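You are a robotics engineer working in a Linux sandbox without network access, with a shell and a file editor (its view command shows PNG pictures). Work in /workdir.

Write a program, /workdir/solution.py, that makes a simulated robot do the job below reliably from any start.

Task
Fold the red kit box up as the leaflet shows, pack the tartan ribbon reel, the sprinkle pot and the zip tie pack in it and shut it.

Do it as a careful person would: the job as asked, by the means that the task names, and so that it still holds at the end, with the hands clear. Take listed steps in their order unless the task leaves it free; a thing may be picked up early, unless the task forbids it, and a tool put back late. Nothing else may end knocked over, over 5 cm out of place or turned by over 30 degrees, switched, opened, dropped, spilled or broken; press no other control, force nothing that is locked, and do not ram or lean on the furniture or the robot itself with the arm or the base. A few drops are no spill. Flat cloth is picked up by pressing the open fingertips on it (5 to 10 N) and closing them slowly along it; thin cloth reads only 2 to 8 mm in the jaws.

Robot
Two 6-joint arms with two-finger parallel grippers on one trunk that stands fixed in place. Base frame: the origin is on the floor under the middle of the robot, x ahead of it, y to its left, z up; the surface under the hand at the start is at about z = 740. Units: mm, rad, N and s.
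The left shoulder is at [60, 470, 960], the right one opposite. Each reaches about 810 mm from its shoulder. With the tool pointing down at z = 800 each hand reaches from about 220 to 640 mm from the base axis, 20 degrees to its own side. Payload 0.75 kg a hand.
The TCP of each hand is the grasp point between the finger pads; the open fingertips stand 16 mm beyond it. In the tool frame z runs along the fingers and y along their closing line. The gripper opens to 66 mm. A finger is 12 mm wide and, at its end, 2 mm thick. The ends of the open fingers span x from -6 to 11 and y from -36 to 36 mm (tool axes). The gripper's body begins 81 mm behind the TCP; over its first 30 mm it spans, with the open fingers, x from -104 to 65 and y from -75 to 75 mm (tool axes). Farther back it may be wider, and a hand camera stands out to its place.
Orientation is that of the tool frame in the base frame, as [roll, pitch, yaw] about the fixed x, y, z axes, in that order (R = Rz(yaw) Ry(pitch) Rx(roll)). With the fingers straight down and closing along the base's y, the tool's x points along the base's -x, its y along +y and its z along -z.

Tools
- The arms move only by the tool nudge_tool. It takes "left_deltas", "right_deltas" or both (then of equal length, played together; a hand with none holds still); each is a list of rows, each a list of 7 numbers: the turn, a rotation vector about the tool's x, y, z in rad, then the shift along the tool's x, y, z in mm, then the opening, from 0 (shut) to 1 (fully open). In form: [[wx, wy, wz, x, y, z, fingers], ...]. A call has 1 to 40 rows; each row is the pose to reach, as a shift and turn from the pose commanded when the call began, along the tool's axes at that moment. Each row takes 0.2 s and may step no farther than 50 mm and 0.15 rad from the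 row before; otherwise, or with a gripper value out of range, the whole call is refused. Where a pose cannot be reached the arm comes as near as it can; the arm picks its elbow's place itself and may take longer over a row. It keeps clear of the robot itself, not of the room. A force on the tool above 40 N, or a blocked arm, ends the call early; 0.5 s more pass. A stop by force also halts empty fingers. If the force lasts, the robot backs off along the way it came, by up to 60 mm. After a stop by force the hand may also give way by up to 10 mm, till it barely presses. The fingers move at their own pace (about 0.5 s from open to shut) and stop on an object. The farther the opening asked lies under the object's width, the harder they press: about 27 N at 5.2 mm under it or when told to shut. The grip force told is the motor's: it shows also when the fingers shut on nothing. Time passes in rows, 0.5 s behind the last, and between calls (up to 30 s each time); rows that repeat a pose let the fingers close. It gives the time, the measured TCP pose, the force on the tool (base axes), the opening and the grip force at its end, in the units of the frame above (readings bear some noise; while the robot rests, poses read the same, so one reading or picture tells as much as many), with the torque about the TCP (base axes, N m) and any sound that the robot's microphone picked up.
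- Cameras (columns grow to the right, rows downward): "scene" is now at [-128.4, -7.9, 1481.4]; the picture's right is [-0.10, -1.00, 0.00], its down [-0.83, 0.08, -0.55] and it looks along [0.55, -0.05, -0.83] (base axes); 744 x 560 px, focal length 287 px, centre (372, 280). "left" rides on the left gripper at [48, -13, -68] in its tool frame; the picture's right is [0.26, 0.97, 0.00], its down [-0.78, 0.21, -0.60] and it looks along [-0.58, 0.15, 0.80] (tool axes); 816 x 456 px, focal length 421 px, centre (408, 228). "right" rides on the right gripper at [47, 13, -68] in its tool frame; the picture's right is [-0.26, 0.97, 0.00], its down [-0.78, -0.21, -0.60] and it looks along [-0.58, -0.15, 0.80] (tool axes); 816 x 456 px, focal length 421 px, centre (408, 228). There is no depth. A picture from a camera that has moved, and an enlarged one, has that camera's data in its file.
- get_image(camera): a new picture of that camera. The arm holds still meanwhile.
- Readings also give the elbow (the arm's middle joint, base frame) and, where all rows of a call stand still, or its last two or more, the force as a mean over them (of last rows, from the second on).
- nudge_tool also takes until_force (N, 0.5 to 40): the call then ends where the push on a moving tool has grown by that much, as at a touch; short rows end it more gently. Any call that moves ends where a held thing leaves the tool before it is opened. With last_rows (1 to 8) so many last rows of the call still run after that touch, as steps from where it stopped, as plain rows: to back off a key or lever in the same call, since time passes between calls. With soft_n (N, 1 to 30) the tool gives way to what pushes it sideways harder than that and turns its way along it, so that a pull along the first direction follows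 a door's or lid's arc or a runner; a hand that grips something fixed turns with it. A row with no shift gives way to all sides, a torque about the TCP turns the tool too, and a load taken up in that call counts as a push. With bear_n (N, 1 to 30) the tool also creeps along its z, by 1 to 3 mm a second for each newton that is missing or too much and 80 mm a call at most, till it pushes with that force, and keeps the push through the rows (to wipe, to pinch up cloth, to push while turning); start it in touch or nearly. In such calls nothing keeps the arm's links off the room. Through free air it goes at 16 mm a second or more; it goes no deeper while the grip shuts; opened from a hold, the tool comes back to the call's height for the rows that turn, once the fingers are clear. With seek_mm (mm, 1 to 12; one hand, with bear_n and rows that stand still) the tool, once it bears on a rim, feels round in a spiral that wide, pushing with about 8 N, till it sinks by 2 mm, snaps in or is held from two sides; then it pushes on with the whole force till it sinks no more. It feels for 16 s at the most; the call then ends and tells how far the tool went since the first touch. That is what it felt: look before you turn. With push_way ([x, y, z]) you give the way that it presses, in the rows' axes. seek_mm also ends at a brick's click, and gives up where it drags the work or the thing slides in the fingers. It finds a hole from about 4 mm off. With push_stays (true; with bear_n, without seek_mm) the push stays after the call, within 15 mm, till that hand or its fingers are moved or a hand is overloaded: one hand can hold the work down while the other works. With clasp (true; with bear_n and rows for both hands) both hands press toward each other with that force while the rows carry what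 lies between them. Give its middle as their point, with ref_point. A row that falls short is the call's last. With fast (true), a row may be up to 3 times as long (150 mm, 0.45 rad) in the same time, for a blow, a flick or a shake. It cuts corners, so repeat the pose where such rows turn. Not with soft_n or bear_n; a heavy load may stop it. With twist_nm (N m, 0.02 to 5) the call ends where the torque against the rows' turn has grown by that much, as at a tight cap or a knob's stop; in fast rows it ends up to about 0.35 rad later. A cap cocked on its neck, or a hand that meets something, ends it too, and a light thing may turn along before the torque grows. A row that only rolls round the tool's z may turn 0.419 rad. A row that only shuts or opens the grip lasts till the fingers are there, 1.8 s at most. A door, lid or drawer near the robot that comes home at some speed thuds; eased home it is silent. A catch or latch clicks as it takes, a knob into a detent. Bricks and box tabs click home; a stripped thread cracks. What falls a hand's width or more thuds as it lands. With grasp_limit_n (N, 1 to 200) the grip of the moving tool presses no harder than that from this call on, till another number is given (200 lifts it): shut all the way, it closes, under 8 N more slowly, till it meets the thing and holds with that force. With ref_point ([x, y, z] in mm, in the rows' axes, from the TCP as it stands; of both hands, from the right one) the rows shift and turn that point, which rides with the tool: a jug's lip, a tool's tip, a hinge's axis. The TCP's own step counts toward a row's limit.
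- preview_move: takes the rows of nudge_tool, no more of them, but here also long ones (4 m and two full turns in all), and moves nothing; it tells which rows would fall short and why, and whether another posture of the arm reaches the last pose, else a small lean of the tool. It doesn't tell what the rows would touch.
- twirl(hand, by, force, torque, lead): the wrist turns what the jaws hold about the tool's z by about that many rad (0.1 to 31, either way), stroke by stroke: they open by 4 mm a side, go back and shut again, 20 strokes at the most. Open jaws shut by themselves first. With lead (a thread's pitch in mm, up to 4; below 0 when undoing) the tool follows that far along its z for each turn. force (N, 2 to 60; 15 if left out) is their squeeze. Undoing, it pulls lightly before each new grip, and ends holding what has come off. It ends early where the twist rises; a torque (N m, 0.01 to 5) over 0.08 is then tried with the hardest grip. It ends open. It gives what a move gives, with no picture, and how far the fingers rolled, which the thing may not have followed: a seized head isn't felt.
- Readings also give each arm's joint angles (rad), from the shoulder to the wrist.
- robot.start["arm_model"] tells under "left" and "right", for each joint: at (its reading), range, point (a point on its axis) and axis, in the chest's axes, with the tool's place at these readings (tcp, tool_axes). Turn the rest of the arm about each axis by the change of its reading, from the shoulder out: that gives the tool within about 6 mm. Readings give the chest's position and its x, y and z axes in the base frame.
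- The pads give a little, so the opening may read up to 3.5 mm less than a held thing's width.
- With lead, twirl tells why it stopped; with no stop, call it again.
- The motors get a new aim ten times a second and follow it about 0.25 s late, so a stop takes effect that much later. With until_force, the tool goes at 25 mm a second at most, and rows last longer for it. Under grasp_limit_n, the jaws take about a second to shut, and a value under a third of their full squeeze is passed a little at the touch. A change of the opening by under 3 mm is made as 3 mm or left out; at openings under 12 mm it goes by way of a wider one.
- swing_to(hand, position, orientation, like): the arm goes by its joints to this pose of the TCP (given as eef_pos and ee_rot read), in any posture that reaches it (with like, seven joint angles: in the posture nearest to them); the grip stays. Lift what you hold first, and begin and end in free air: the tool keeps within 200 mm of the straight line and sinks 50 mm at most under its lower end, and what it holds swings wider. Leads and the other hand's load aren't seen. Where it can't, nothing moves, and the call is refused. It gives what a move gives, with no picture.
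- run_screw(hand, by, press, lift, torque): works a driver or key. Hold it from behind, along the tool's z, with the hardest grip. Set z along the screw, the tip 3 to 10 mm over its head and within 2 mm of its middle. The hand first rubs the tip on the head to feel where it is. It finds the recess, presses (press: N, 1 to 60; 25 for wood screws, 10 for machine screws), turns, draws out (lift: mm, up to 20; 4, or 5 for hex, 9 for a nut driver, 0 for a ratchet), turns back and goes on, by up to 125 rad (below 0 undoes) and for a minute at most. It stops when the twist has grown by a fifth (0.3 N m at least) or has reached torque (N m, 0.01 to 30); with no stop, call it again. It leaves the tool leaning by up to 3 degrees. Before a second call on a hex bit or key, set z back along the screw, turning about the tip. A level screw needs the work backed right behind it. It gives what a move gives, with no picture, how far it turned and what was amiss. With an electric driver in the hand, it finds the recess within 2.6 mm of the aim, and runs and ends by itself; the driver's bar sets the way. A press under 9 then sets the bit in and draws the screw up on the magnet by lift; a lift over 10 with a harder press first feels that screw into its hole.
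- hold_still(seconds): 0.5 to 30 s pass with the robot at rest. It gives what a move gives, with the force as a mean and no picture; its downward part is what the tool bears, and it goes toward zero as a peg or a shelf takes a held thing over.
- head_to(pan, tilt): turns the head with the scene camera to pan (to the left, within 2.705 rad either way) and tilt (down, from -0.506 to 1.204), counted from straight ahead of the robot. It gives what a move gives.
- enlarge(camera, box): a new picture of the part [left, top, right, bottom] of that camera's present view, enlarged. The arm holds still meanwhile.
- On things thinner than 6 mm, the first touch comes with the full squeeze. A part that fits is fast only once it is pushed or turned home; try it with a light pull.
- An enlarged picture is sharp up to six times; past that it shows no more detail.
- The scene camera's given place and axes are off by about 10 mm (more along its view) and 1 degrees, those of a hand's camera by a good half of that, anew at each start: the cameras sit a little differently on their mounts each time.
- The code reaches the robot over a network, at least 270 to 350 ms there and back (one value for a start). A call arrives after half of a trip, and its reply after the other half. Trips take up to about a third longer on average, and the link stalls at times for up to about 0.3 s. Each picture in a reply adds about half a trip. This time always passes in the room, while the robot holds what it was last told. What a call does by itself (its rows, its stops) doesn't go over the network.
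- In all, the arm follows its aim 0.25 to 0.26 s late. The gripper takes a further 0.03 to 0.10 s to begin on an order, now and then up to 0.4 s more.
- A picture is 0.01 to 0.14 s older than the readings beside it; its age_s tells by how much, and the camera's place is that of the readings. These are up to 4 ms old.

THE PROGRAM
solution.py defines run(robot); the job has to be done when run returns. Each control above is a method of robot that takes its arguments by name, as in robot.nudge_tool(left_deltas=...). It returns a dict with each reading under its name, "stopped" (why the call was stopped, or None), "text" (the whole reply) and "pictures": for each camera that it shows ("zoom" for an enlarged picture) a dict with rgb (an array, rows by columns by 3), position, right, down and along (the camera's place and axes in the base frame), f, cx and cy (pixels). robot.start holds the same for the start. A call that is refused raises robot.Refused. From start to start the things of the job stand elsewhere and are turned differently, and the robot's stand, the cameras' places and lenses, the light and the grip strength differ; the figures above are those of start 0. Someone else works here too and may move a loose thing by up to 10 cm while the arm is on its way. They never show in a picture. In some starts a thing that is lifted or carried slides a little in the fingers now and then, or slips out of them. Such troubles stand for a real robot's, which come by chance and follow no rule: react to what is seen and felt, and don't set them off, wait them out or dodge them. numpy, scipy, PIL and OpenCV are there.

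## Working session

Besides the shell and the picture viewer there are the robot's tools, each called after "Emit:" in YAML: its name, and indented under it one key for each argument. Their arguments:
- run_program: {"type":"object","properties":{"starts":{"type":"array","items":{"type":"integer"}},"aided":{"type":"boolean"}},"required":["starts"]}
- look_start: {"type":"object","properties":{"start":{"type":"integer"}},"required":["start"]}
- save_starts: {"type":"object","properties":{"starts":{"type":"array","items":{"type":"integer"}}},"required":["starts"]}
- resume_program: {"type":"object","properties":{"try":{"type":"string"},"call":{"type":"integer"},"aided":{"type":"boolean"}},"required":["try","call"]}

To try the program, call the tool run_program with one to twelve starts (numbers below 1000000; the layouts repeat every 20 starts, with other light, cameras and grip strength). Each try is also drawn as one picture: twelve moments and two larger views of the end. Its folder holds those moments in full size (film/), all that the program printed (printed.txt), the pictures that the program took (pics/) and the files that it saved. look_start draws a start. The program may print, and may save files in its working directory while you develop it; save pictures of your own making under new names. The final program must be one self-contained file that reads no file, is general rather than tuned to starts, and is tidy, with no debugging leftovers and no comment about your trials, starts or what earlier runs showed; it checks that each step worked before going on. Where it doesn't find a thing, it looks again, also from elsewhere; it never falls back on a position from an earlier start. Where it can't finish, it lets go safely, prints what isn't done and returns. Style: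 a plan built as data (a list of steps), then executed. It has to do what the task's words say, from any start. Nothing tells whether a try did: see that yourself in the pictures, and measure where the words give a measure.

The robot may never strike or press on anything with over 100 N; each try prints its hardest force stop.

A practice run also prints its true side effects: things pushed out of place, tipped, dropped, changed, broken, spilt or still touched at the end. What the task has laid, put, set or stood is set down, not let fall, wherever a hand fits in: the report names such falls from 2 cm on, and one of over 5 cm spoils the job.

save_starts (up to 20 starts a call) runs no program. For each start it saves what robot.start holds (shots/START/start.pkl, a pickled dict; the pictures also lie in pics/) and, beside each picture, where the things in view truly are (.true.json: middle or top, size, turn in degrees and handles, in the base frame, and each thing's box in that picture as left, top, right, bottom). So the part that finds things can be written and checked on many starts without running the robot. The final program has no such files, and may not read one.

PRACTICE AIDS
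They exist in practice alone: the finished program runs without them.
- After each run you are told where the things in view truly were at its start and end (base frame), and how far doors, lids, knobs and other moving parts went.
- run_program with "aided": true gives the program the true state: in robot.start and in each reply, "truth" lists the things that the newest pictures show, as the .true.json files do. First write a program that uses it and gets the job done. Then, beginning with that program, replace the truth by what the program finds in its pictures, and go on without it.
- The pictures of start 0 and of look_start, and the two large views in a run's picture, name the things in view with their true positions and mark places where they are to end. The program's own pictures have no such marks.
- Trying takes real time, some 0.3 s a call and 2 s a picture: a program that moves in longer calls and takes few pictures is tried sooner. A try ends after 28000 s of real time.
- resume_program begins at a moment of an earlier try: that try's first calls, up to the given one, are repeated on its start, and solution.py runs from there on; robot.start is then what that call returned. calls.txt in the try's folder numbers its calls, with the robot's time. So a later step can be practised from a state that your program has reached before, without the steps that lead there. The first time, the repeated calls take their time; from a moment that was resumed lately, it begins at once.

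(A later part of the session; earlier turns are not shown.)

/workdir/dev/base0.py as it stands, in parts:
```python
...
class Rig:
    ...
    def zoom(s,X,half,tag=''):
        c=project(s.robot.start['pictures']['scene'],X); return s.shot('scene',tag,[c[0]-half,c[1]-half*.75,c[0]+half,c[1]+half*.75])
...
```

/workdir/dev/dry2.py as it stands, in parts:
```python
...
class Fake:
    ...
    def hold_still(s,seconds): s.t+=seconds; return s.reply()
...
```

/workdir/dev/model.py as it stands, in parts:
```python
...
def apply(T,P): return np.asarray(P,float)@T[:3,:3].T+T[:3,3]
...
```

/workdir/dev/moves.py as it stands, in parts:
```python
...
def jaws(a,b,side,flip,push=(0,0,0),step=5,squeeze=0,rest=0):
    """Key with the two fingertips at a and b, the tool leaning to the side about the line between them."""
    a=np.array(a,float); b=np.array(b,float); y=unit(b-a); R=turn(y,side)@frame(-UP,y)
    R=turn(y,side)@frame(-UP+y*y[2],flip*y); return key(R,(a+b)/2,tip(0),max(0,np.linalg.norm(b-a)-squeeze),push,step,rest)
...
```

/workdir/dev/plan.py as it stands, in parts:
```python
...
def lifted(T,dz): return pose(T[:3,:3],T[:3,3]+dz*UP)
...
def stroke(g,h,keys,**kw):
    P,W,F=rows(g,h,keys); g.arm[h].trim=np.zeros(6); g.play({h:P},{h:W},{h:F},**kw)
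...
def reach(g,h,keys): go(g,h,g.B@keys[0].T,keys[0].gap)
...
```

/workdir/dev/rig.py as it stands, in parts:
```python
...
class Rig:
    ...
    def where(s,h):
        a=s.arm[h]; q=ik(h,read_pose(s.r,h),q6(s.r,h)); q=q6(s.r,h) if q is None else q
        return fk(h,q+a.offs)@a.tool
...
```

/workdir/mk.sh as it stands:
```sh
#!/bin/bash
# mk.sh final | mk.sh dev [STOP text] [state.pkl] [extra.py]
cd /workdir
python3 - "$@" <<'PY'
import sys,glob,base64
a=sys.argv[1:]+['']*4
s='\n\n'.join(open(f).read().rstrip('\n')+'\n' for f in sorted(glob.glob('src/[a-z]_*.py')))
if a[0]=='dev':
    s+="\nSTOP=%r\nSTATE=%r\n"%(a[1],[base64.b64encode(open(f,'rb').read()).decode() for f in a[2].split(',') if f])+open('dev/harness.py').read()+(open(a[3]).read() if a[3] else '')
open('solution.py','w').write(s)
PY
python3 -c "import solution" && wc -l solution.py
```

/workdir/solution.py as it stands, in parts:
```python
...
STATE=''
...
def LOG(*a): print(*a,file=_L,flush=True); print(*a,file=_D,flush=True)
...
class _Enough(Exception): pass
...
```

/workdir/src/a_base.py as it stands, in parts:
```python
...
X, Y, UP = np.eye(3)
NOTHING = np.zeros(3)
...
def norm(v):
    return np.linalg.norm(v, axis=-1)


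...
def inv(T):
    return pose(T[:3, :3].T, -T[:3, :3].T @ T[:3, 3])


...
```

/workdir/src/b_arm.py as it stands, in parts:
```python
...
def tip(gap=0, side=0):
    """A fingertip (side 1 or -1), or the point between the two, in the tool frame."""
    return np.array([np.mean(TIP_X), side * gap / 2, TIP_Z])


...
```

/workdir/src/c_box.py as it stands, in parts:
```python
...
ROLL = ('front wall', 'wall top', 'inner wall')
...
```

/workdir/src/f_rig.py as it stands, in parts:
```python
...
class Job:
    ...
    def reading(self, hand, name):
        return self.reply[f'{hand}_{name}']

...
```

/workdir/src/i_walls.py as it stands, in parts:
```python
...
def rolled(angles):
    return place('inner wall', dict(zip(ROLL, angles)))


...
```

```bash
cd /workdir && cat src/j_lid.py dev/harness.py dev/x_tuckdbg.py; cat dev/lg.sh
```

```text
# ---------------------------------------------------------------------------- the lid

LID = BACK + WINGS
FRONT_SPOTS = list(product((0, 30), (-40, -60), [19]))
LID_HOME = (380, -90)


def hinged(name, *angles):
    return place(name, dict(zip(BACK, angles)))


def flap_edge(job, x=0):
    return apply(place('flap', job.angles), (x, 389, 0))


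def lift_keys(x, lean, flip):
    """Lifts the flat lid by the flap's edge, so that it stays a little off the table."""
    make, hinge = scooper(Y, lean, flip), np.array([x, 152.7, CARD / 2])
    return crack_keys(make, hinge, Y, 236.3, 12) + [
        make(hinge + 236 * arc(Y, 23), -2 * arc(Y, 30), 9), make(hinge + 260 * arc(Y, 18), step=9)]


def lift_lid(job):
    work = [Choice((lean / 4) ** 2 + (x / 60) ** 2, 'right', lift_keys(x, lean, flip), x)
            for x, lean, flip in product((0, -30, 30), (0, 4, -4), (1, -1))]
    planner = with_holder(job, work, LID, ['left'], FRONT_SPOTS,
                          lambda x, spot: askew(x - spot[0]))
    work, hold = arrange(job, LID_HOME, planner, ease=0.5)
    hold_down(job, hold)
    reach(job, 'right', work.keys)
    stroke(job, 'right', work.keys[1:], braced=True)


def raise_keys(edge, lean, flip):
    """Gets under the flap's edge and pushes lid and back wall up, and past upright."""
    make = scooper(Y, lean, flip, 35)
    pointing = make(NOTHING).T[:3, 2]

    def at(angle, depth=45, step=11):
        F = hinged('flap', min(angle, 90), max(angle - 90, 0))
        way = pointing if angle < 55 else -F[:3, 1]
        return make(apply(F, (edge[0], 389, 0)) + depth * way, step=step)

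    low = np.array([edge[0], edge[1], max(edge[2] - 25, -1)])
    first = np.degrees(np.arcsin(min(1, (edge[2] + 40) / 287)))
    keys = [make(low + (0, 22, 50)), make(low + 22 * Y, -2 * UP, rest=1),
            make(low - 18 * Y, -2 * UP)] + [at(angle) for angle in np.linspace(first, 120, 11)]
    keys += [keys[-1]._replace(rest=15)] + [at(a, step=16) for a in np.linspace(120, 45, 7)[1:]]
    return keys + [at(45, -25, 16)]


def raise_back(job):
    work = [Choice((lean / 15) ** 2 + (x / 60) ** 2, 'right',
                   raise_keys(flap_edge(job, x), lean, flip), None)
            for x, lean, flip in product((0, -30, 30), (0, 12, -12), (1, -1))]
    work_on_lid(job, work, ease=1.5)


def camera_up(lean, toward):
    R = leaning(lean, toward, 1)
    return R if R[2, 0] > 0 else leaning(lean, toward, -1)


def hold_for_lid(job, work, ease=5):
    """Picks a stroke for the right hand and holds the box down for it with the left.

    An empty box is held on its base, a packed one on the top of its front wall.
    """
    def planner(B):
        helpers = (Room(job, B, FRONT).rank(on_top) if job.packed
                   else holds(job, B, ['left'], FRONT_SPOTS))
        return best_pair(Room(job, B, LID).rank(work), helpers)

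    on_top = [Choice(abs(lean - 40) / 10 + abs(toward + 90) / 20, 'left',
                     press_keys(camera_up(lean, toward), (0, -98.5), 40, 15, 54.5), toward)
              for lean, toward in product((32, 40, 48), (-90, -80, -100))]
    best, hold = arrange(job, LID_HOME, planner, ease=ease)
    hold_down(job, hold)
    reach(job, 'right', best.keys)
    return best, hold


def work_on_lid(job, work, ease=5):
    stroke(job, 'right', hold_for_lid(job, work, ease)[0].keys[1:])


def pinch_keys(at, now, top, dwell):
    """Pinches a panel, bends it to top and lets go where it comes to rest.

    at(angle) gives the tool's pose for each angle of the panel's crease.
    """
    start, end = Key(at(now), 44, step=7), Key(at(0.63 * top - 7), 24, rest=2)
    keys = [drawn_back(start, 50), start, start._replace(gap=0, rest=3)]
    keys += [Key(at(a), 0, step=9) for a in np.linspace(now, top, 11)[1:]]
    keys += [keys[-1]._replace(rest=dwell)]
    keys += [Key(at(a), 0, step=8) for a in np.linspace(top, 0.63 * top - 7, 5)[1:]]
    return keys + [end, drawn_back(end, 50)]


def fold_wing(job, side):
    """Pinches a wing at its end and rolls it in; the gripper pushes the flap back meanwhile."""
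    name, s = f'{side} wing', SIGN[side]

    def at(flip, tilt, angle):
        way = (-s * tan(np.interp(angle, (40, 140), (10, tilt))), -1, 0)
        grip = key(frame(way, flip * UP), (s * 125, 310, CARD / 2), tip(), 0)
        return place(name, {**job.angles, name: angle}) @ grip.T

    work_on_lid(job, [
        Choice((38 - tilt) / 3, 'right',
               pinch_keys(partial(at, flip, tilt), job.angles[name], overbend(job, name), 70), None)
        for flip, tilt in product((1, -1), (38, 32, 26))])
    job.angles['flap'] = -25


def fold_flap(job):
    top = overbend(job, 'flap')

    def at(x, flip, back, angle):
        lid = job.angles['lid'] - np.interp(angle, (20, top), (0, back))
        grip = key(frame(-Y, flip * UP), (x, 366, CARD / 2), tip(), 0)
        return hinged('flap', job.angles['back wall'], lid, angle) @ grip.T

    work_on_lid(job, [
        Choice(back / 15 + abs(x) / 40, 'right',
               pinch_keys(partial(at, x, flip, back), job.angles['flap'], top, 0), None)
        for x, flip, back in product((0, -30, 30), (1, -1), (0, 12, 25, 40, 55))])


def lower_keys(job, R):
    """Pushes the lid from behind until it is ajar, and then down; the last three do that."""
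    def at(wall, lid, along, force=0, step=9, off=0):
        F = hinged('lid', wall, lid)
        return key(R, apply(F, (0, 152.7 + along, -3 - off)), tip(), 0, force * F[:3, 2], step)

    now = np.array([job.angles[name] for name in BACK[:2]])
    keys = [at(*now, 172, off=30), at(*now, 172, off=10)]
    keys += [at(*angles, 172) for angles in np.linspace(now, np.maximum(now, (68, 32)), 5)[1:]]
    keys += [at(76, max(32, now[1]), 120, 1), at(86, max(32, now[1]), 65, 2)]
    keys += [at(90, max(lid, now[1]), 60, 3, step) for lid, step in ((36, 5), (45, 3), (55, 3),
                                                                     (63, 3), (72, 3))]
    return keys + [at(90, lid, 60, force, 2) for lid, force in ((72, 8), (78, 9), (86, 12))]


def flap_keys(job, R):
    """Comes down in front of the flap, pushes it in over the inner wall and comes off it."""
    def at(angle, offset, push=NOTHING, step=9):
        return key(R, apply(hinged('flap', 90, 72, angle), (0, 389, 0)) + offset, tip(), 40, push, step)

    now = job.angles['flap']
    before = [at(now, (0, -22, -8)), at(now, (0, -6, -10))]
    before.insert(0, lifted(before[0], 78 - before[0].T[2, 3], 9))
    push = [at(angle, -8 * UP, 7 * Y, 4) for angle in np.linspace(now + 5, 85, 3)]
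    push.append(key(R, (0, -87, 63), tip(), 40, 6 * Y, 4))
    return before, push, [key(R, (0, *point), tip(), 40) for point in ((-104, 66), (-110, 85))]


def shut_lid(job):
    """The right hand brings the lid down while the left guides the flap in behind the front."""
    pusher, guide = hold_for_lid(job, [
        Choice(abs(lean - 48) / 10 + abs(toward - 90) / 30, 'right',
               lower_keys(job, camera_up(lean, toward)), None)
        for lean, toward in product((40, 48, 55), (90, 70, 50))])
    stroke(job, 'right', pusher.keys[1:-3])
    unheld, job.angles = job.angles, {**job.angles, 'back wall': 90, 'lid': 72}
    job.look({'lid': (45, 84)})
    ajar, job.angles = job.angles['lid'] > 57, unheld
    if not ajar:
        raise Stuck('the lid catches on something')
    R = camera_up(30, guide.tag)
    before, push, out = flap_keys(job, R)
    k = present(job, 'left')
    stroke(job, 'left', [lifted(k, 0), lifted(k, 6), *before])
    strokes(job, {'left': push, 'right': pusher.keys[-3:-2]})
    stroke(job, 'right', pusher.keys[-2:])
    press = press_keys(R, (0, -78), 40, 20, 54.5)
    stroke(job, 'left', [*out, lifted(press[0], 10), *press[1:]])
    job.angles.update(zip(BACK, (90, 92, 86)))
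    let_go(job, 'right', 'left')
    park(job, *SIGN)
    job.wait(3)


def look_at_lid(job):
    measure(job, {'lid': (0, 98), 'back wall': (25, 95), 'flap': (0, 95)})
    if job.angles['lid'] < 45:
        job.look(dict.fromkeys(WINGS, (50, 110)))


def lid_is_shut(job):
    return job.angles['lid'] > 85 and job.angles['back wall'] > 84 and job.angles['flap'] > 45

# ---- dev harness
import pickle as _pk, base64 as _b64, time as _time, traceback as _tb
np.set_printoptions(suppress=True,linewidth=200,precision=1)
_L=open('log.txt','w'); _D=open('detail.txt','w'); _SH=[]; _N=[0]; _TR={'A':dict(FLAT),'B':None,'raw':None}
def LOG(*a): print(*a,file=_L,flush=True); print(*a,file=_D,flush=True)
def _tname(n): return n[12:].replace('lid flap','flap').replace('lid wing','wing')
def _ab(n): return ''.join(w[0] for w in n.split())
def _short(t): return '(%.0f,%.0f)'%tuple(t[:2,3]) if isinstance(t,np.ndarray) and t.ndim==2 else '('+','.join(_short(v) for v in t)+')' if isinstance(t,(tuple,list,np.ndarray)) else str(t) if isinstance(t,str) or t is None else '%g'%round(float(t),1)
def _xyh(B): return '%.0f %.0f %.1f'%(B[0,3],B[1,3],heading(B)%360)
def _truth(truth,B):
    A=_TR['A']; T={_tname(t['name']):t for t in truth if t['name'].startswith('red kit box')}
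    for n,t in T.items():
        if 'now' in t: A[n]=t['now']
    ns=[n for n in T if n in FLAT and 'wing' not in n and 'ear' not in n]
    P=np.array([apply(place(n,A),PANELS[n].hinge) for n in ns]+[[0,0,1.5]]*('' in T)); Q=np.array([T[n]['pivot'] for n in ns]+([T['']['centre']] if '' in T else []))
    if len(P)>1 and B is not None: _TR['B']=on_table(*least_squares(lambda x:(apply(on_table(*x),P)-Q)[:,:2].ravel(),[*B[:2,3],heading(B)]).x)
    _TR['raw']=truth
_call=Job.call
def _c(self,name,**kw):
    try: r=_call(self,name,**kw)
    except Stuck as e: LOG('   REFUSED',e); _N[0]+=1; raise
    _N[0]+=1
    if r.get('truth'): _truth(r['truth'],self.box)
    if 'pictures' in r and r['pictures']:
        p=list(r['pictures'].values())[0]
        _SH.append(dict(n=_N[0],cam=kw.get('camera'),zoom=name=='enlarge',png=cv2.imencode('.png',p['rgb'])[1].tobytes(),pic={k:v for k,v in p.items() if k!='rgb'},truth=r.get('truth'),box=self.box,angles=dict(self.angles),mount=self.scene_mount,
            reply={k:v for k,v in self.reply.items() if k not in('pictures','text','truth')},arms={h:dict(a.__dict__) for h,a in self.arms.items()}))
    elif 't' in r:
        extra=[l for l in r['text'].split('\n') if not l.startswith(('t:','left_','right_','chest','head','stops so')) and 'joints allow' not in l]
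        if extra: LOG('   #',_N[0],extra)
        if self.box is not None:
            Bi=inv(self.box); I=lambda v:' '.join('%.0f'%x for x in v); o='%d %s t%.0f'%(_N[0],name[:4],r['t'])
            for h,a in self.arms.items():
                if h+'_deltas' in kw or a.push.any() or kw.get('hand')==h:
                    o+=' | %s%s at %s short %s push %s F %s gap %.0f grip %.1f'%(h[0],len(kw.get(h+'_deltas',[])),I(apply(Bi@self.where(h),tip())),I(shortfall(self,h)),I(Bi[:3,:3]@a.push),I(Bi[:3,:3]@r[h+'_wrist_force']),r[h+'_opening'],r[h+'_grasp_force'])
            _print(o,file=_D,flush=True)
    return r
Job.call=_c
_look=Job.look
def _lk(self,guesses={},*a,**k):
    t=_time.process_time()
    try: seen=_look(self,guesses,*a,**k)
    except Stuck as e: LOG('  look',_N[0],'FAILED',e); _SH[-1]['guesses']=guesses; raise
    _SH[-1]['guesses']=guesses; B=_TR['B']; A=_TR['A']
    s=' '.join('%s%s%.0f'%(_ab(n),'=' if n in seen else '?',self.angles[n])+('/%.0f'%A[n] if B is not None else '') for n in HINGES if n in guesses or B is not None and abs(A[n]-self.angles[n])>5)
    LOG('  look',_N[0],_xyh(self.box),'' if B is None else 'err %.1f %.1f %.1f'%(*(self.box-B)[:2,3],(heading(self.box)-heading(B)+180)%360-180),s)
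    return seen
Job.look=_lk
_arr=arrange
def arrange(job,*a,**k):
    t=_time.process_time(); r=_arr(job,*a,**k)
    LOG('  plan',_N[0],*['%s %.1f %s'%(c.hand[0],c.cost,_short(c.tag)) for c in r],'cpu %.1f'%(_time.process_time()-t)); return r
_slide=slide
def slide(job,goal,ch): LOG('  slide',_N[0],_xyh(job.box),'->',_xyh(goal),[c.hand[0]+_short(c.tag) for c in ch]); return _slide(job,goal,ch)
def _plain(v):
    if isinstance(v,Block): return ('Block',*v)
    if isinstance(v,dict): return {k:_plain(x) for k,x in v.items()}
    return v
def _fancy(v):
    if isinstance(v,tuple) and len(v)==4 and isinstance(v[0],str): return Block(*v[1:])
    if isinstance(v,dict): return {k:_fancy(x) for k,x in v.items()}
    return v
def _mark(job,text):
    st={k:_plain(v) for k,v in job.__dict__.items() if k not in('robot','reply','scene','arms')}
    st.update(arms={h:dict(a.__dict__) for h,a in job.arms.items()},scene={k:v for k,v in job.scene.__dict__.items() if k in('f','centre','camera','size')},N=_N[0],text=text,TA=dict(_TR['A']),order=_ORDER[0],reply={k:v for k,v in job.reply.items() if k not in('pictures','truth')})
    _pk.dump(st,open('state_%d.pkl'%_N[0],'wb'))
_ORDER=[None]
def _restore(robot):
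    st=_pk.loads(_b64.b64decode(STATE)); job=Job.__new__(Job); _N[0]=st.pop('N'); text=st.pop('text'); _TR['A']=st.pop('TA'); _ORDER[0]=st.pop('order'); arms=st.pop('arms'); sc=st.pop('scene')
    job.__dict__.update({k:_fancy(v) for k,v in st.items()}); job.robot=robot; job.arms={}
    if 't' in robot.start: job.reply=robot.start
    for h,d in arms.items(): job.arms[h]=Arm.__new__(Arm); job.arms[h].__dict__.update(d)
    job.scene=View.__new__(View); job.scene.__dict__.update(sc); return job,text
_att=attempt
class _Enough(Exception): pass
def attempt(job,step):
    if STOP and STOP in step.text: _mark(job,step.text); LOG('STOP',_N[0]); raise _Enough()
    LOG(step.text.upper(),'try',job.attempt,'call',_N[0],'t %.0f'%job.reply['t']); _mark(job,step.text)
    return _att(job,step)
_print=print
def print(*a,**k):
    if 'file' not in k: LOG('  !!',_N[0],*a)
    _print(*a,**k)
def run(robot):
    job=None
    try:
        if STATE: job,text=_restore(robot)
        else: job,text=Job(robot),None
        undone=execute(job,PREPARATION)
        if not undone:
            if _ORDER[0] is None: _ORDER[0]=job.box
            B,job.box=job.box,_ORDER[0]; steps=make_plan(job); job.box=B; names=[s.text for s in steps]
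            if 'EXTRA' in globals(): EXTRA(job)
            text={'roll the inner wall down':'tuck the inner wall in','click the tabs home':'tuck the inner wall in'}.get(text,text)
            undone=execute(job,steps[names.index(text) if text in names else 0:])
        if undone: print('NOT DONE',undone[0].text); back_off(job)
    except _Enough: pass
    except Exception: print(_tb.format_exc()[-900:])
    finally:
        LOG('END',_N[0],'t %.0f cpu %.0f'%(job.reply['t'],_time.process_time())); _pk.dump(_SH,open('shots.pkl','wb'))
_spot=spot_shape
def spot_shape(view,shape,*a):
    b,m=_spot(view,shape,*a); n=[k for k,v in ITEMS.items() if v is shape]
    t=[t for t in _TR['raw'] or [] if n and t['name']==n[0]]
    LOG('  spot',_N[0],n[0][:6] if n else 'thing',_xyh(b.pose),'merit %.2f'%m,'err %.1f %.1f yaw %.0f tilt %s'%(*(b.pose[:2,3]-t[0]['centre'][:2]),(heading(b.pose)-t[0]['yaw']+90)%180-90 if not is_round(n[0]) else 0,t[0].get('tilt')) if t else '')
    return b,m
_fa=fit_arms
_LASTFIT=[0]
def fit_arms(*a): _LASTFIT[0]=_fa(*a); return _LASTFIT[0]
_cal=calibrate
def _calib(job):
    _cal(job); LOG('  calib %.2f'%_LASTFIT[0],*[(h[0],np.degrees(a.offsets).round(1).tolist(),a.tool[:3,3].round(1).tolist()) for h,a in job.arms.items()],list(job.things))
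PREPARATION[0]=PREPARATION[0]._replace(act=_calib)

def _show(job,tag):
    job.zoom(apply(job.box,[(-110,-160,0),(110,-160,60),(-110,-40,60),(110,-40,0)]),4); A=_TR['A']
    LOG('  T',_N[0],tag,' '.join('%s=%.1f'%(_ab(n),A[n]) for n in (*FRONT,'left side','right side')),'tip',apply(inv(job.box)@job.where('left'),tip()).round(0),'short',shortfall(job,'left').round(0),'F',(job.box[:3,:3].T@job.reading('left','wrist_force')).round(0),'gap',job.reading('left','opening'),'grip',job.reading('left','grasp_force'))
def roll_down(job, keys):
    reach(job,'left',keys); LOG('tool z',keys[5].T[:3,2].round(2).tolist(),job.arms['left'].q.round(2).tolist()); _show(job,'start')
    for i,k in enumerate(keys[1:-3]):
        try: stroke(job,'left',[k])
        except Stuck: _show(job,'stop'); break
        if i>2: _show(job,i)
    raise _Enough()
_ex=execute
def EXTRA(job):
    job.attempt=1; _att(job,[s for s in make_plan(job) if 'tuck' in s.text][0])
#!/bin/bash
# lg.sh RUN [from-text] : compact log (no plain looks)
f=$(ls -d /workdir/runs/$1*)/log.txt
awk -v p="$2" 'p==""||index($0,p){on=1} on' $f | grep -v -E '^  look [0-9]+ [-0-9. ]+(err [-0-9. ]+)?$' | sed -E 's/ err [-0-9.]+ [-0-9.]+ [-0-9.]+ / /; s/ cpu [0-9.]+$//' | cut -c1-${3:-170}
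```

```bash
cd /workdir && cat src/b_arm.py; ls runs | tail -12
```

```text
# ---------------------------------------------------------------------------- the arms

SIGN = {'left': -1.0, 'right': 1.0}
OTHER = {'left': 'right', 'right': 'left'}
SHOULDER = {hand: np.array([60, -470 * s, 960.0]) for hand, s in SIGN.items()}
JOINT_LOW = np.array([-3.054, -1.815, 0.035, -3.054, -1.832, -3.054])
JOINT_HIGH = np.array([3.054, 1.221, 3.106, 3.054, 2.199, 3.054])
FLANGE = np.array([[0, 0, 1.0], [0, 1, 0], [-1, 0, 0]])
UPPER_ARM, CRANK, FOREARM, HAND = np.hypot(60, 300), np.arctan2(60, 300), 300.0, 200.0
FULL_GAP = 66.0
TIP_Z, TIP_X = 15.6, (-2.84, 7.06)

# How the soft joints fall short: sag per N m of weight, friction band, stiffness in N m/rad.
SAG = np.array([0, 2.85, 1.5, 9, 5, 0]) * 1e-3
BAND = np.array([3, 12.5, 8, 3, 5, 3.3]) * 1e-3
BAND_PER_LOAD = np.array([0, 1, 0, 0, 0, 0]) * 1e-3
STIFFNESS = np.array([150, 265, 227, 100, 150, 30.0])


def linkage(hand, q):
    """The tool's pose, and a point on each joint's axis and that axis."""
    s, shoulder = SIGN[hand], SHOULDER[hand]
    R0 = spin(UP, s * q[0])
    elbow = shoulder + R0 @ spin(Y, q[1]) @ (60, 0, 300)
    R2 = R0 @ spin(Y, q[1] + q[2] - np.pi / 2)
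    wrist = elbow + FOREARM * R2[:, 0]
    R3 = R2 @ spin(X, s * q[3])
    R5 = R3 @ spin(Y, q[4]) @ spin(X, s * q[5])
    points = np.array([shoulder, shoulder, elbow, wrist, wrist, wrist])
    axes = np.array([s * UP, R0[:, 1], R0[:, 1], s * R2[:, 0], R3[:, 1], s * R5[:, 0]])
    return pose(R5 @ FLANGE, wrist + HAND * R5[:, 0]), points, axes


def fk(hand, q):
    return linkage(hand, q)[0]


def ik(hand, T, near=None):
    """Joint angles (elbow up) for a tool pose, or None where it is out of reach."""
    s, d = SIGN[hand], T[:3, 3] - HAND * T[:3, 2] - SHOULDER[hand]
    out, far = np.hypot(d[0], d[1]), norm(d)
    if far > UPPER_ARM + FOREARM - 1:
        return None
    spread = np.clip((UPPER_ARM ** 2 + far ** 2 - FOREARM ** 2) / (2 * UPPER_ARM * far), -1, 1)
    upper = np.pi / 2 - np.arctan2(d[2], out) - np.arccos(spread)
    fore = np.arctan2(UPPER_ARM * np.cos(upper) - d[2], out - UPPER_ARM * np.sin(upper))
    swing = np.arctan2(d[1], d[0])
    M = (spin(UP, swing) @ spin(Y, fore)).T @ T[:3, :3] @ FLANGE.T
    rolls = s * np.arctan2((M[1, 0], M[0, 1]), (-M[2, 0], M[0, 2]))
    q = np.array([s * swing, upper - CRANK, fore - upper + CRANK + np.pi / 2,
                  rolls[0], np.arccos(np.clip(M[0, 0], -1, 1)), rolls[1]])
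    if near is None:
        return q
    flipped = q * (1, 1, 1, 1, -1, 1) - np.pi * np.sign(q) * (0, 0, 0, 1, 0, 1)
    return min(q, flipped, key=lambda option: np.abs(option - near).sum())


def margin(q):
    """How far a posture keeps from the joints' limits."""
    return -1 if q is None else min((q - JOINT_LOW).min(), (JOINT_HIGH - q).min())


def tip(gap=0, side=0):
    """A fingertip (side 1 or -1), or the point between the two, in the tool frame."""
    return np.array([np.mean(TIP_X), side * gap / 2, TIP_Z])


def jacobian(hand, q):
    T, points, axes = linkage(hand, q)
    return np.r_[np.cross(axes, apply(T, tip()) - points).T / 1000, axes.T]


def weight_torques(hand, q):
    T, points, axes = linkage(hand, q)
    torques = np.zeros(6)
    for kg, middle, joints in ((0.9, points[2], 2), (0.55, points[3], 4),
                               (0.9, apply(T, (-8, 0, -110)), 6)):
        levers = (np.cross(UP, middle - points) * axes).sum(1)
        torques[:joints] += 9.81e-3 * kg * levers[:joints]
    return torques


def hand_outline(hand):
    """Points on the hand's surface in the tool frame, and how each moves as the jaws open."""
    fingers = [(x, side * y, TIP_Z - d, side / 2) for d in (0, 10, 22, 36, 50, 66, 86)
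               for side in (1, -1) for x in (TIP_X[0] - .365 * min(d, 70), TIP_X[1] + .194 * d)
               for y in (.1 * d, 1.75 + .46 * min(d, 62))]
    rail = product((-25, 25), np.linspace(-75, 75, 7), (-76, -102), [0])
    camera = [(x, 13 * SIGN[hand] + y, z, 0) for x, z in ((38, -62), (65, -82), (60, -110))
              for y in (-22, 22)]
    motor = product((-104, -65), (-30, 30), (-90, -135), [0])
    return np.array([*fingers, *rail, *camera, *motor], float)


HAND_OUTLINE = {hand: hand_outline(hand) for hand in SIGN}


def hand_points(hand, gap):
    """The hand's outline at an opening; the first 24 points lie near the fingertips."""
    return HAND_OUTLINE[hand][:, :3] + HAND_OUTLINE[hand][:, 3:] * gap * Y


def arm_spheres(hand, q, gap):
    """Spheres (x, y, z, radius) that stand in for the hand and the forearm."""
    T, points, _ = linkage(hand, q)
    spheres = [(0, side * (gap / 2 + y), z, r) for side in (1, -1)
               for y, z, r in ((2, 8, 8), (7, -12, 14), (13, -35, 21), (17, -60, 27))]
    spheres += [(0, y, -88, 28) for y in (-55, -28, 0, 28, 55)]
    spheres += [(48, 13 * SIGN[hand], -84, 30), (-48, 0, -112, 32), (-80, 0, -112, 32),
                (0, 0, -125, 42), (0, 0, -165, 42), (0, 0, -205, 48)]
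    spheres = np.array(spheres, float)
    forearm = points[3] + np.outer((.15, .35, .55, .75, 1), points[2] - points[3])
    return np.r_[np.c_[apply(T, spheres[:, :3]), spheres[:, 3]], np.c_[forearm, [45] * 5]]


def sphere_gap(A, B):
    return (norm(A[:, None, :3] - B[None, :, :3]) - A[:, None, 3] - B[None, :, 3]).min()


087_start88
088_start85
089_start101
089_start103
089_start104
089_start105
089_start106
089_start108
089_start111
089_start112
089_start117
089_start119
```

```bash
cd /workdir && for r in runs/083_* runs/089_*; do echo "$r: $(awk '/^TUCK/{on=1} /^LIFT THE LID/{on=0} on' $r/log.txt | grep -E 'TUCK|heard|fw|!!' | sed -E 's/look [0-9]+ [-0-9. ]+ err [-0-9.]+ [-0-9.]+ [-0-9.]+//; s/TUCK THE INNER WALL IN //; s/call [0-9]+ t [0-9]+//; s/ +/ /g' | tr '\n' '|' | cut -c1-330)"; done
```

```text
runs/083_start80: try 0 | # 228 ['heard: click, click']| fw=88/89 wt?82/91 iw?98/88 lfe?99/90|
runs/083_start83: try 0 | # 229 ['heard: click, click']| fw=86/89 wt?82/90 iw?98/89|
runs/083_start84: try 0 | # 236 ['heard: click, click']| fw=88/89 wt?82/89 iw?98/90|
runs/083_start85: try 0 | # 293 ['heard: click, click']| fw=87/89 wt?82/90 iw?98/89|
runs/083_start86: try 0 | # 227 ['heard: click, click']| fw=86/89 wt?82/90 iw?98/89 lfe?104/90|
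runs/083_start88: 
runs/083_start89: try 0 | # 251 ['heard: click, click']| fw?90/90 wt?82/87 iw?98/92 lfe?105/90| fw=91/90 wt?82/87 iw?98/92 lfe?105/90|
runs/083_start92: try 0 | # 253 ['heard: click, click']| fw?90/89 wt?82/90 iw?98/90| fw=88/89 wt?82/90 iw?98/90|
runs/083_start97: try 0 | # 252 ['heard: click, click']| fw=87/89 wt?82/88 iw?98/91|
runs/083_start99: try 0 | !! 331 Trying to tuck the inner wall in: the hands find no postures for it.| fw=32/32 wt?10/11 iw?0/2 ls=93/87|try 1 | fw?32/39 ls?93/87| fw?32/37 ls?93/87| # 360 ['heard: click, click']| fw?90/89 wt?82/91 iw?98/88| fw=89/89 wt?82/91 iw?98/88|
runs/089_start101: try 0 | # 274 ['heard: click, click']| fw=89/89 wt?82/88 iw?98/91|
runs/089_start103: try 0 | # 257 ['heard: click, click']| fw?90/89 wt?82/90 iw?98/89 lbe?96/86| fw=88/89 wt?82/90 iw?98/89 lbe?96/86|
runs/089_start104: try 0 | # 258 ['heard: click, click']| fw=89/89 wt?82/89 iw?98/90|
runs/089_start105: try 0 | fw=87/90 wt?82/70 iw?98/108|try 1 | fw?87/52 wt?82/52 iw?98/64| fw=51/50 wt?82/53 iw?98/64|try 2 | !! 298 Trying to tuck the inner wall in: a move ended early (stopped in row 35 (left hand): the force on the tool passed its limit at 40 N (the readings are from after the stop); the commanded pose is now the measured one).
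runs/089_start106: try 0 | # 247 ['heard: click, click']| fw=88/90 wt?82/86 iw?98/93 lfe?104/90|
runs/089_start108: 
runs/089_start111: try 0 | # 296 ['heard: click, click']| fw=87/90 wt?82/86 iw?98/93 lfe?104/90|
runs/089_start112: try 0 | # 317 ['heard: click, click']| fw?90/89 wt?82/89 iw?98/90| fw=87/89 wt?82/89 iw?98/90|
runs/089_start117: try 0 | !! 280 Trying to tuck the inner wall in: a move ended early (stopped in row 16 (right hand): the force on the tool passed its limit at 40 N (the readings are from after the stop); the commanded pose is now the measured one).| fw=51/50 wt?8/55 iw?0/29|try 1 | !! 296 Trying to tuck the inner wall in: a move ended early (st
runs/089_start119: try 0 | !! 261 Trying to tuck the inner wall in: the hands find no postures for it.| fw=33/34 wt?15/6 iw?0/8|try 1 | # 294 ['heard: click, click']| fw?90/90 wt?82/85 iw?98/94| fw=89/90 wt?82/85 iw?98/94|
```

```bash
cd /workdir && for s in 105 117 112 101; do echo == $s; awk '/^TUCK/{on=1} /^LIFT THE LID|^TUCK.*try 1/{on=0} on' runs/089_start$s/detail.txt | cut -c1-150 | sed -E 's/\| r[0-9]+ at.*//' | tail -n +7 | head -22; done
```

```text
== 105
254 nudg t696 
255 nudg t698 
256 nudg t700 
  look 257 367 -99 181.0 err 2.3 -2.2 -0.4 
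258 nudg t702 
  look 259 360 -90 181.4 err 2.5 -2.2 -0.5 
260 nudg t705 
  plan 260 l 2.4 0 r 1.1 (20,65) cpu 1.6
261 nudg t708 
  look 262 360 -90 181.4 err 2.5 -2.3 -0.6 
263 nudg t710 
264 nudg t712 
  look 265 360 -90 181.5 err 2.5 -2.5 -0.5 
266 nudg t716 | l14 at 1 -205 80 short -1 0 0 push 0 0 0 F 7 -8 2 gap 0 grip 21.7 
267 nudg t725 | l40 at 0 -89 54 short -0 -9 -50 push 0 0 0 F 5 -6 9 gap 30 grip 2.8 
268 nudg t732 | l28 at 0 -98 5 short -0 -0 -1 push 0 0 0 F 10 -17 2 gap 10 grip 31.9 
269 nudg t735 | l10 at 0 -98 5 short -0 -0 -1 push 0 0 0 F 9 -15 1 gap 11 grip 6.5 
270 nudg t738 | l10 at 1 -98 4 short -1 -0 -0 push 0 0 0 F 8 -13 2 gap 11 grip 4.5 
271 nudg t741 | l10 at 1 -98 4 short -1 -0 -0 push 0 0 0 F 7 -12 1 gap 11 grip 4.8 
272 nudg t743 | l5 at -2 -100 7 short 2 2 -3 push 0 0 0 F -1 -1 8 gap 60 grip 0.1 
273 nudg t745 | l6 at 0 -99 75 short -0 1 1 push 0 0 0 F 1 -2 -6 gap 60 grip 0.1 
  look 274 362 -93 181.0 err 3.3 -3.7 -0.6 wt?82/70 iw?98/109
== 117
266 nudg t709 
267 nudg t711 
268 nudg t713 
  look 269 362 -98 178.7 err 2.6 3.5 1.0 
270 nudg t715 
  look 271 361 -92 178.7 err 2.7 3.9 0.9 
272 nudg t718 
  plan 272 l 2.9 0 r 0.5 (20,65) cpu 1.6
273 nudg t720 
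  look 274 361 -92 178.8 err 2.8 3.8 1.1 
275 nudg t722 
276 nudg t724 
  look 277 361 -92 178.8 err 3.0 3.8 1.1 
278 nudg t728 | l14 at 1 -208 80 short -1 3 -0 push 0 0 0 F 6 -6 2 gap 0 grip 25.8 
279 nudg t738 | l40 at -0 -91 42 short 0 -7 -38 push 0 0 0 F 4 -8 11 gap 28 grip 1.2 
   # 280 ['stopped in row 16 (right hand): the force on the tool passed its limit at 40 N (the readings are from after the stop); the commanded pose i
280 nudg t742 | l24 at 2 -88 4 short -2 -11 -0 push 0 0 0 F 0 -3 2 gap 27 grip 7.8 
  !! 280 Trying to tuck the inner wall in: a move ended early (stopped in row 16 (right hand): the force on the tool passed its limit at 40 N (the rea
281 nudg t744 | l9 at -1 -78 65 short 3 -7 -16 push 0 0 0 F 0 1 -5 gap 66 grip 0.1 
282 nudg t748 
283 nudg t752 | l17 at 47 -571 241 short -2 -1 3 push 0 0 0 F -8 0 3 gap 66 grip 0.0
284 swin t753 | l0 at 48 -572 243 short -3 0 2 push 0 0 0 F 1 -0 -4 gap 66 grip 0.1
== 112
294 nudg t752 
295 nudg t754 
296 nudg t757 
  look 297 337 -131 177.7 err -5.4 -1.0 0.2 
298 nudg t759 
  look 299 332 -115 178.3 err -5.0 -0.9 0.0 
300 nudg t761 
  plan 300 l 3.4 20 r 1.4 (0,65) cpu 2.9
301 nudg t765 
  look 302 331 -115 178.4 err -5.0 -0.8 -0.1 
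303 nudg t767 
304 nudg t769 
  look 305 331 -115 178.4 err -5.1 -0.7 -0.0 
306 nudg t773 | l14 at 21 -205 80 short -1 0 0 push 0 0 0 F 6 -6 4 gap 0 grip 14.4 
307 nudg t782 | l40 at 19 -91 51 short 1 -8 -47 push 0 0 0 F 4 -6 8 gap 30 grip 2.5 
308 nudg t788 | l28 at 20 -99 5 short 0 1 -1 push 0 0 0 F 11 -21 3 gap 11 grip 19.4 
309 nudg t791 | l10 at 20 -99 5 short 0 1 -1 push 0 0 0 F 8 -17 4 gap 12 grip 5.5 
310 nudg t794 | l10 at 20 -99 5 short 0 1 -1 push 0 0 0 F 9 -17 4 gap 12 grip 3.1 
311 nudg t797 | l10 at 20 -99 5 short 0 0 -1 push 0 0 0 F 7 -15 5 gap 12 grip 3.4 
312 nudg t799 | l5 at 17 -100 7 short 3 1 -3 push 0 0 0 F 1 -3 8 gap 59 grip 0.1 
313 nudg t801 | l6 at 20 -99 76 short 0 0 -0 push 0 0 0 F 2 -4 -6 gap 60 grip 0.0 
  look 314 331 -116 178.3 err -4.9 -0.8 0.0 
== 101
251 nudg t654 
252 nudg t656 
253 nudg t659 
  look 254 363 -97 182.1 err 1.1 0.4 -0.5 
255 nudg t661 
  look 256 362 -91 182.2 err 1.0 0.5 -0.4 
257 nudg t664 
  plan 257 l 6.1 0 r 0.7 (20,65) cpu 1.9
258 nudg t672 
  look 259 361 -90 182.3 err 1.1 0.3 -0.4 
260 nudg t674 
261 nudg t676 
  look 262 361 -90 182.3 err 1.2 0.3 -0.4 
263 nudg t681 | l14 at 0 -204 79 short -0 -1 1 push 0 0 0 F 6 -7 2 gap 0 grip 21.9 
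264 nudg t690 | l40 at -0 -89 54 short 0 -10 -50 push 0 0 0 F 3 -7 9 gap 30 grip 2.5 
265 nudg t696 | l28 at 2 -97 6 short -2 -2 -2 push 0 0 0 F 1 -2 4 gap 10 grip 30.3 
266 nudg t699 | l10 at 2 -97 6 short -2 -2 -2 push 0 0 0 F 1 -0 2 gap 10 grip 6.6 
267 nudg t702 | l10 at 2 -97 5 short -2 -2 -1 push 0 0 0 F 2 -2 3 gap 11 grip 3.7 
268 nudg t704 | l10 at 2 -97 5 short -2 -2 -1 push 0 0 0 F 1 -1 4 gap 11 grip 3.6 
269 nudg t707 | l5 at -2 -100 8 short 2 2 -4 push 0 0 0 F 1 -4 7 gap 59 grip 0.1 
270 nudg t709 | l6 at 0 -98 78 short -0 -0 -2 push 0 0 0 F 1 -3 -5 gap 60 grip 0.1 
  look 271 363 -92 181.7 err 2.7 0.3 -0.7 wt=82/76 iw?98/103
```

```bash
cd /workdir && python3 - <<'E'
s=open('mk.sh').read()
s=s.replace("""base64.b64encode(open(a[2],'rb').read()).decode() if a[2] else '')""","""[base64.b64encode(open(f,'rb').read()).decode() for f in a[2].split(',') if f])""")
open('mk.sh','w').write(s)
h=open('dev/harness.py').read()
h=h.replace("""    st=_pk.loads(_b64.b64decode(STATE)); job=""","""    sts=[_pk.loads(_b64.b64decode(s)) for s in STATE]
    r=robot.start if len(sts)==1 or 't' in robot.start else robot.hold_still(seconds=0.5)
    st=sts[0] if len(sts)==1 else min(sts,key=lambda s:abs(s['reply']['t']-r['t'])/10+norm(np.subtract(s['reply']['left_eef_pos'],r['left_eef_pos']))+norm(np.subtract(s['reply']['right_eef_pos'],r['right_eef_pos'])))
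    st['N']+=r is not robot.start; job=""")
open('dev/harness.py','w').write(h)
E
cat > dev/x_tuck2.py <<'E'

def _show(job,tag):
    job.zoom(apply(job.box,[(-110,-160,0),(110,-160,60),(-110,-40,60),(110,-40,0)]),4); A=_TR['A']
    tab=apply(rolled([A[n] for n in ROLL]),(50,-210.5,1.5))
    LOG('  T',_N[0],tag,' '.join('%.1f'%A[n] for n in ROLL),'ears %.0f %.0f'%(A['left front ear'],A['right front ear']),'tab %.1f %.1f'%tuple(tab[1:]),'tip',apply(inv(job.box)@job.where('left'),tip()).round(0)[1:],'F',(job.box[:3,:3].T@job.reading('left','wrist_force')).round(0)[1:],'gap',job.reading('left','opening'),'grip',job.reading('left','grasp_force'))
_tk=tuck_keys
def tuck_keys(x,tilt,flip,sprung):
    keys=_tk(x,tilt,flip,sprung)[:-5]
    for y,z,zo,force in ((-68,22,24,4),(-68,6,10,1),(-80,10,10,0),(-92,12,12,0)):
        keys.append(jaws((x,-105,zo),(x,y,z),tilt,flip,-force*UP,4))
    return keys+[keys[-1]._replace(gap=0,rest=5)]
def roll_down(job, keys):
    reach(job,'left',keys)
    stroke(job,'left',keys[1:-5]); _show(job,'rolled')
    for i,k in enumerate(keys[-5:]):
        stroke(job,'left',[k]); _show(job,i)
    pinch=keys[-1]
    stroke(job,'left',[pinch._replace(rest=5)],grasp_limit_n=8); _show(job,'8N')
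    for dz,f in ((3,6),(6,12),(9,16),(9,22)):
        stroke(job,'left',[lifted(pinch,-dz,2)._replace(push=-f*UP,rest=2)]); _show(job,'drag %d'%f)
    low=lifted(pinch,-9,2)._replace(push=-10*UP)
    for sq in (5,3):
        stroke(job,'left',[low._replace(rest=8)],grasp_limit_n=sq); _show(job,'%dN'%sq)
    stroke(job,'left',[low._replace(gap=60,rest=4,push=NOTHING)]); _show(job,'open')
    raise _Enough()
E
./mk.sh dev "" runs/089_start105/state_249.pkl,runs/089_start117/state_261.pkl dev/x_tuck2.py
```

```text
2389 solution.py
```

Emit:
resume_program:
  try: "089_start105"
  call: 249
  aided: true

```text
start 105: the program ran to its end; ended at 763 s after 47 calls; force stops 0; side effects: kit box front is still touched; picture: runs/090_start105/film.png
truly, at the start (base frame, mm): red kit box middle [428.0, -118.0, 741.0], turned -174.0 degrees; tartan ribbon reel middle [328.0, 184.0, 756.0], turned -83.0 degrees; red kit box inside top [429.0, -120.0, 743.0], turned -174.0 degrees; sprinkle pot middle [412.0, 195.0, 757.0], turned -83.0 degrees; zip tie pack middle [497.0, 206.0, 754.0], turned -83.0 degrees; red kit box right front ear middle [294.0, -4.0, 741.0], turned to -0.0 degrees (shut 90.0, open 0.0); red kit box right side middle [307.0, -131.0, 741.0], turned to 0.0 degrees (shut 90.0, open 0.0); trims tray middle [417.0, 195.0, 746.0], turned -83.0 degrees; red kit box inner wall middle [409.0, 66.0, 741.0], turned to 0.0 degrees (shut 90.0, open 0.0); red kit box wall top middle [412.0, 37.0, 741.0], turned to -0.0 degrees (shut 90.0, open 0.0); red kit box front wall middle [415.0, 9.0, 741.0], turned to -0.0 degrees (shut 90.0, open 0.0); red kit box right back ear middle [320.0, -257.0, 741.0], turned to 0.0 degrees (shut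 90.0, open 0.0); red kit box left front ear middle [536.0, 22.0, 741.0], turned to -0.0 degrees (shut 90.0, open 0.0); red kit box back wall middle [442.0, -245.0, 741.0], turned to -0.0 degrees (shut 90.0, open 0.0); red kit box left side middle [550.0, -105.0, 741.0], turned to 0.0 degrees (shut 90.0, open 0.0); towel middle [530.0, 383.0, 761.0], its own corners [[664.0, 397.0, 742.0], [591.0, 445.0, 741.0], [395.0, 319.0, 763.0], [521.0, 398.0, 783.0]], 21% lying open
truly, at the end (base frame, mm): red kit box middle [360.0, -85.0, 741.0], turned -178.0 degrees; tartan ribbon reel middle [328.0, 184.0, 756.0], turned -83.0 degrees; red kit box inside top [360.0, -87.0, 743.0], turned -178.0 degrees; sprinkle pot middle [412.0, 195.0, 757.0], turned -83.0 degrees; zip tie pack middle [497.0, 206.0, 754.0], turned -83.0 degrees; red kit box front wall middle [356.0, 30.0, 763.0], turned to 56.1 degrees (shut 90.0, open 0.0); red kit box inner wall middle [356.0, 17.0, 793.0], turned to 61.1 degrees (shut 90.0, open 0.0); red kit box wall top middle [355.0, 43.0, 787.0], turned to 56.4 degrees (shut 90.0, open 0.0); red kit box right back ear middle [295.0, -188.0, 767.0], turned to 86.8 degrees (shut 90.0, open 0.0); red kit box left front ear middle [423.0, 16.0, 767.0], turned to 89.0 degrees (shut 90.0, open 0.0); red kit box back wall middle [364.0, -213.0, 742.0], turned to 0.0 degrees (shut 90.0, open 0.0); red kit box right front ear middle [289.0, 11.0, 767.0], turned to 87.8 degrees (shut 90.0, open 0.0); red kit box left back ear middle [431.0, -183.0, 767.0], turned to 85.4 degrees (shut 90.0, open 0.0); red kit box right side middle [263.0, -89.0, 767.0], turned to 90.2 degrees (shut 90.0, open 0.0); red kit box left side middle [456.0, -82.0, 767.0],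 turned to 90.3 degrees (shut 90.0, open 0.0); red kit box lid middle [368.0, -335.0, 741.0], turned to -0.0 degrees (shut 90.0, open 0.0)
truly, parts that move: red kit box right front ear turns from 90 (shut) to 0 (open) degrees: -0 at the start, -75.9 to 142.4 on the way, 87.8 at the end; red kit box right side turns from 90 (shut) to 0 (open) degrees: 0 at the start, 0 to 161.6 on the way, 90.2 at the end; red kit box inner wall turns from 90 (shut) to 0 (open) degrees: 0 at the start, -1.6 to 103.2 on the way, 61.1 at the end; red kit box wall top turns from 90 (shut) to 0 (open) degrees: -0 at the start, -0.1 to 97.6 on the way, 56.4 at the end; red kit box front wall turns from 90 (shut) to 0 (open) degrees: -0 at the start, -0 to 89.6 on the way, 56.1 at the end; red kit box right back ear turns from 90 (shut) to 0 (open) degrees: 0 at the start, -76.3 to 137.7 on the way, 86.8 at the end; red kit box left front ear turns from 90 (shut) to 0 (open) degrees: -0 at the start, -78.8 to 156.8 on the way, 89 at the end; red kit box back wall turns from 90 (shut) to 0 (open) degrees: -0 at the start, -0.2 to 2.7 on the way, 0 at the end
```

Emit:
resume_program:
  try: "089_start117"
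  call: 261
  aided: true

```text
start 117: the program ran to its end; ended at 773 s after 46 calls; force stops 0; side effects: kit box is still touched; picture: runs/091_start117/film.png
truly, at the start (base frame, mm): red kit box middle [292.0, -130.0, 741.0], turned 151.0 degrees; tartan ribbon reel middle [514.0, 183.0, 756.0], turned 89.0 degrees; red kit box inside top [291.0, -131.0, 743.0], turned 151.0 degrees; sprinkle pot middle [429.0, 185.0, 757.0], turned 89.0 degrees; zip tie pack middle [344.0, 186.0, 754.0], turned 89.0 degrees; red kit box front wall middle [355.0, -19.0, 741.0], turned to -0.0 degrees (shut 90.0, open 0.0); red kit box right side middle [186.0, -70.0, 741.0], turned to 0.0 degrees (shut 90.0, open 0.0); red kit box right front ear middle [248.0, 41.0, 741.0], turned to 0.0 degrees (shut 90.0, open 0.0); red kit box wall top middle [369.0, 6.0, 741.0], turned to -0.0 degrees (shut 90.0, open 0.0); trims tray middle [424.0, 185.0, 746.0], turned 89.0 degrees; red kit box inner wall middle [383.0, 31.0, 741.0], turned to -0.0 degrees (shut 90.0, open 0.0); red kit box left side middle [399.0, -190.0, 741.0], turned to -0.0 degrees (shut 90.0, open 0.0); red kit box left front ear middle [461.0, -79.0, 741.0], turned to -0.0 degrees (shut 90.0, open 0.0); red kit box back wall middle [230.0, -241.0, 741.0], turned to -0.0 degrees (shut 90.0, open 0.0); towel middle [430.0, 383.0, 761.0], its own corners [[564.0, 397.0, 742.0], [491.0, 445.0, 741.0], [295.0, 319.0, 763.0], [421.0, 398.0, 783.0]], 21% lying open; red kit box left back ear middle [336.0, -300.0, 741.0], turned to 0.0 degrees (shut 90.0, open 0.0)
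truly, at the end (base frame, mm): red kit box middle [359.0, -96.0, 741.0], turned 178.0 degrees; tartan ribbon reel middle [514.0, 183.0, 756.0], turned 89.0 degrees; red kit box inside top [359.0, -98.0, 743.0], turned 178.0 degrees; sprinkle pot middle [429.0, 185.0, 757.0], turned 89.0 degrees; zip tie pack middle [315.0, 194.0, 754.0], turned 89.0 degrees; red kit box front wall middle [363.0, 6.0, 767.0], turned to 89.5 degrees (shut 90.0, open 0.0); red kit box inner wall middle [363.0, -2.0, 769.0], turned to 98.5 degrees (shut 90.0, open 0.0); red kit box wall top middle [363.0, 2.0, 793.0], turned to 80.6 degrees (shut 90.0, open 0.0); red kit box right back ear middle [287.0, -193.0, 767.0], turned to 86.5 degrees (shut 90.0, open 0.0); red kit box left front ear middle [430.0, -1.0, 767.0], turned to 89.6 degrees (shut 90.0, open 0.0); red kit box back wall middle [354.0, -223.0, 742.0], turned to 0.1 degrees (shut 90.0, open 0.0); red kit box right front ear middle [296.0, 5.0, 767.0], turned to 89.6 degrees (shut 90.0, open 0.0); red kit box right side middle [263.0, -92.0, 767.0], turned to 90.1 degrees (shut 90.0, open 0.0); red kit box left side middle [455.0, -100.0, 767.0], turned to 90.2 degrees (shut 90.0, open 0.0); red kit box lid middle [349.0, -345.0, 742.0], turned to -0.1 degrees (shut 90.0, open 0.0); trims tray middle [424.0, 185.0, 746.0], turned 89.0 degrees
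truly, parts that move: red kit box front wall turns from 90 (shut) to 0 (open) degrees: -0 at the start, -0 to 89.9 on the way, 89.5 at the end; red kit box right side turns from 90 (shut) to 0 (open) degrees: 0 at the start, 0 to 155.2 on the way, 90.1 at the end; red kit box right front ear turns from 90 (shut) to 0 (open) degrees: 0 at the start, -55.7 to 133.6 on the way, 89.6 at the end; red kit box wall top turns from 90 (shut) to 0 (open) degrees: -0 at the start, -0.3 to 97.8 on the way, 80.6 at the end; red kit box inner wall turns from 90 (shut) to 0 (open) degrees: -0 at the start, -1.6 to 109.3 on the way, 98.5 at the end; red kit box left side turns from 90 (shut) to 0 (open) degrees: -0 at the start, -0 to 162 on the way, 90.2 at the end; red kit box left front ear turns from 90 (shut) to 0 (open) degrees: -0 at the start, -77.9 to 102.2 on the way, 89.6 at the end; red kit box back wall turns from 90 (shut) to 0 (open) degrees: -0 at the start, -0.1 to 0.4 on the way, 0.1 at the end
```

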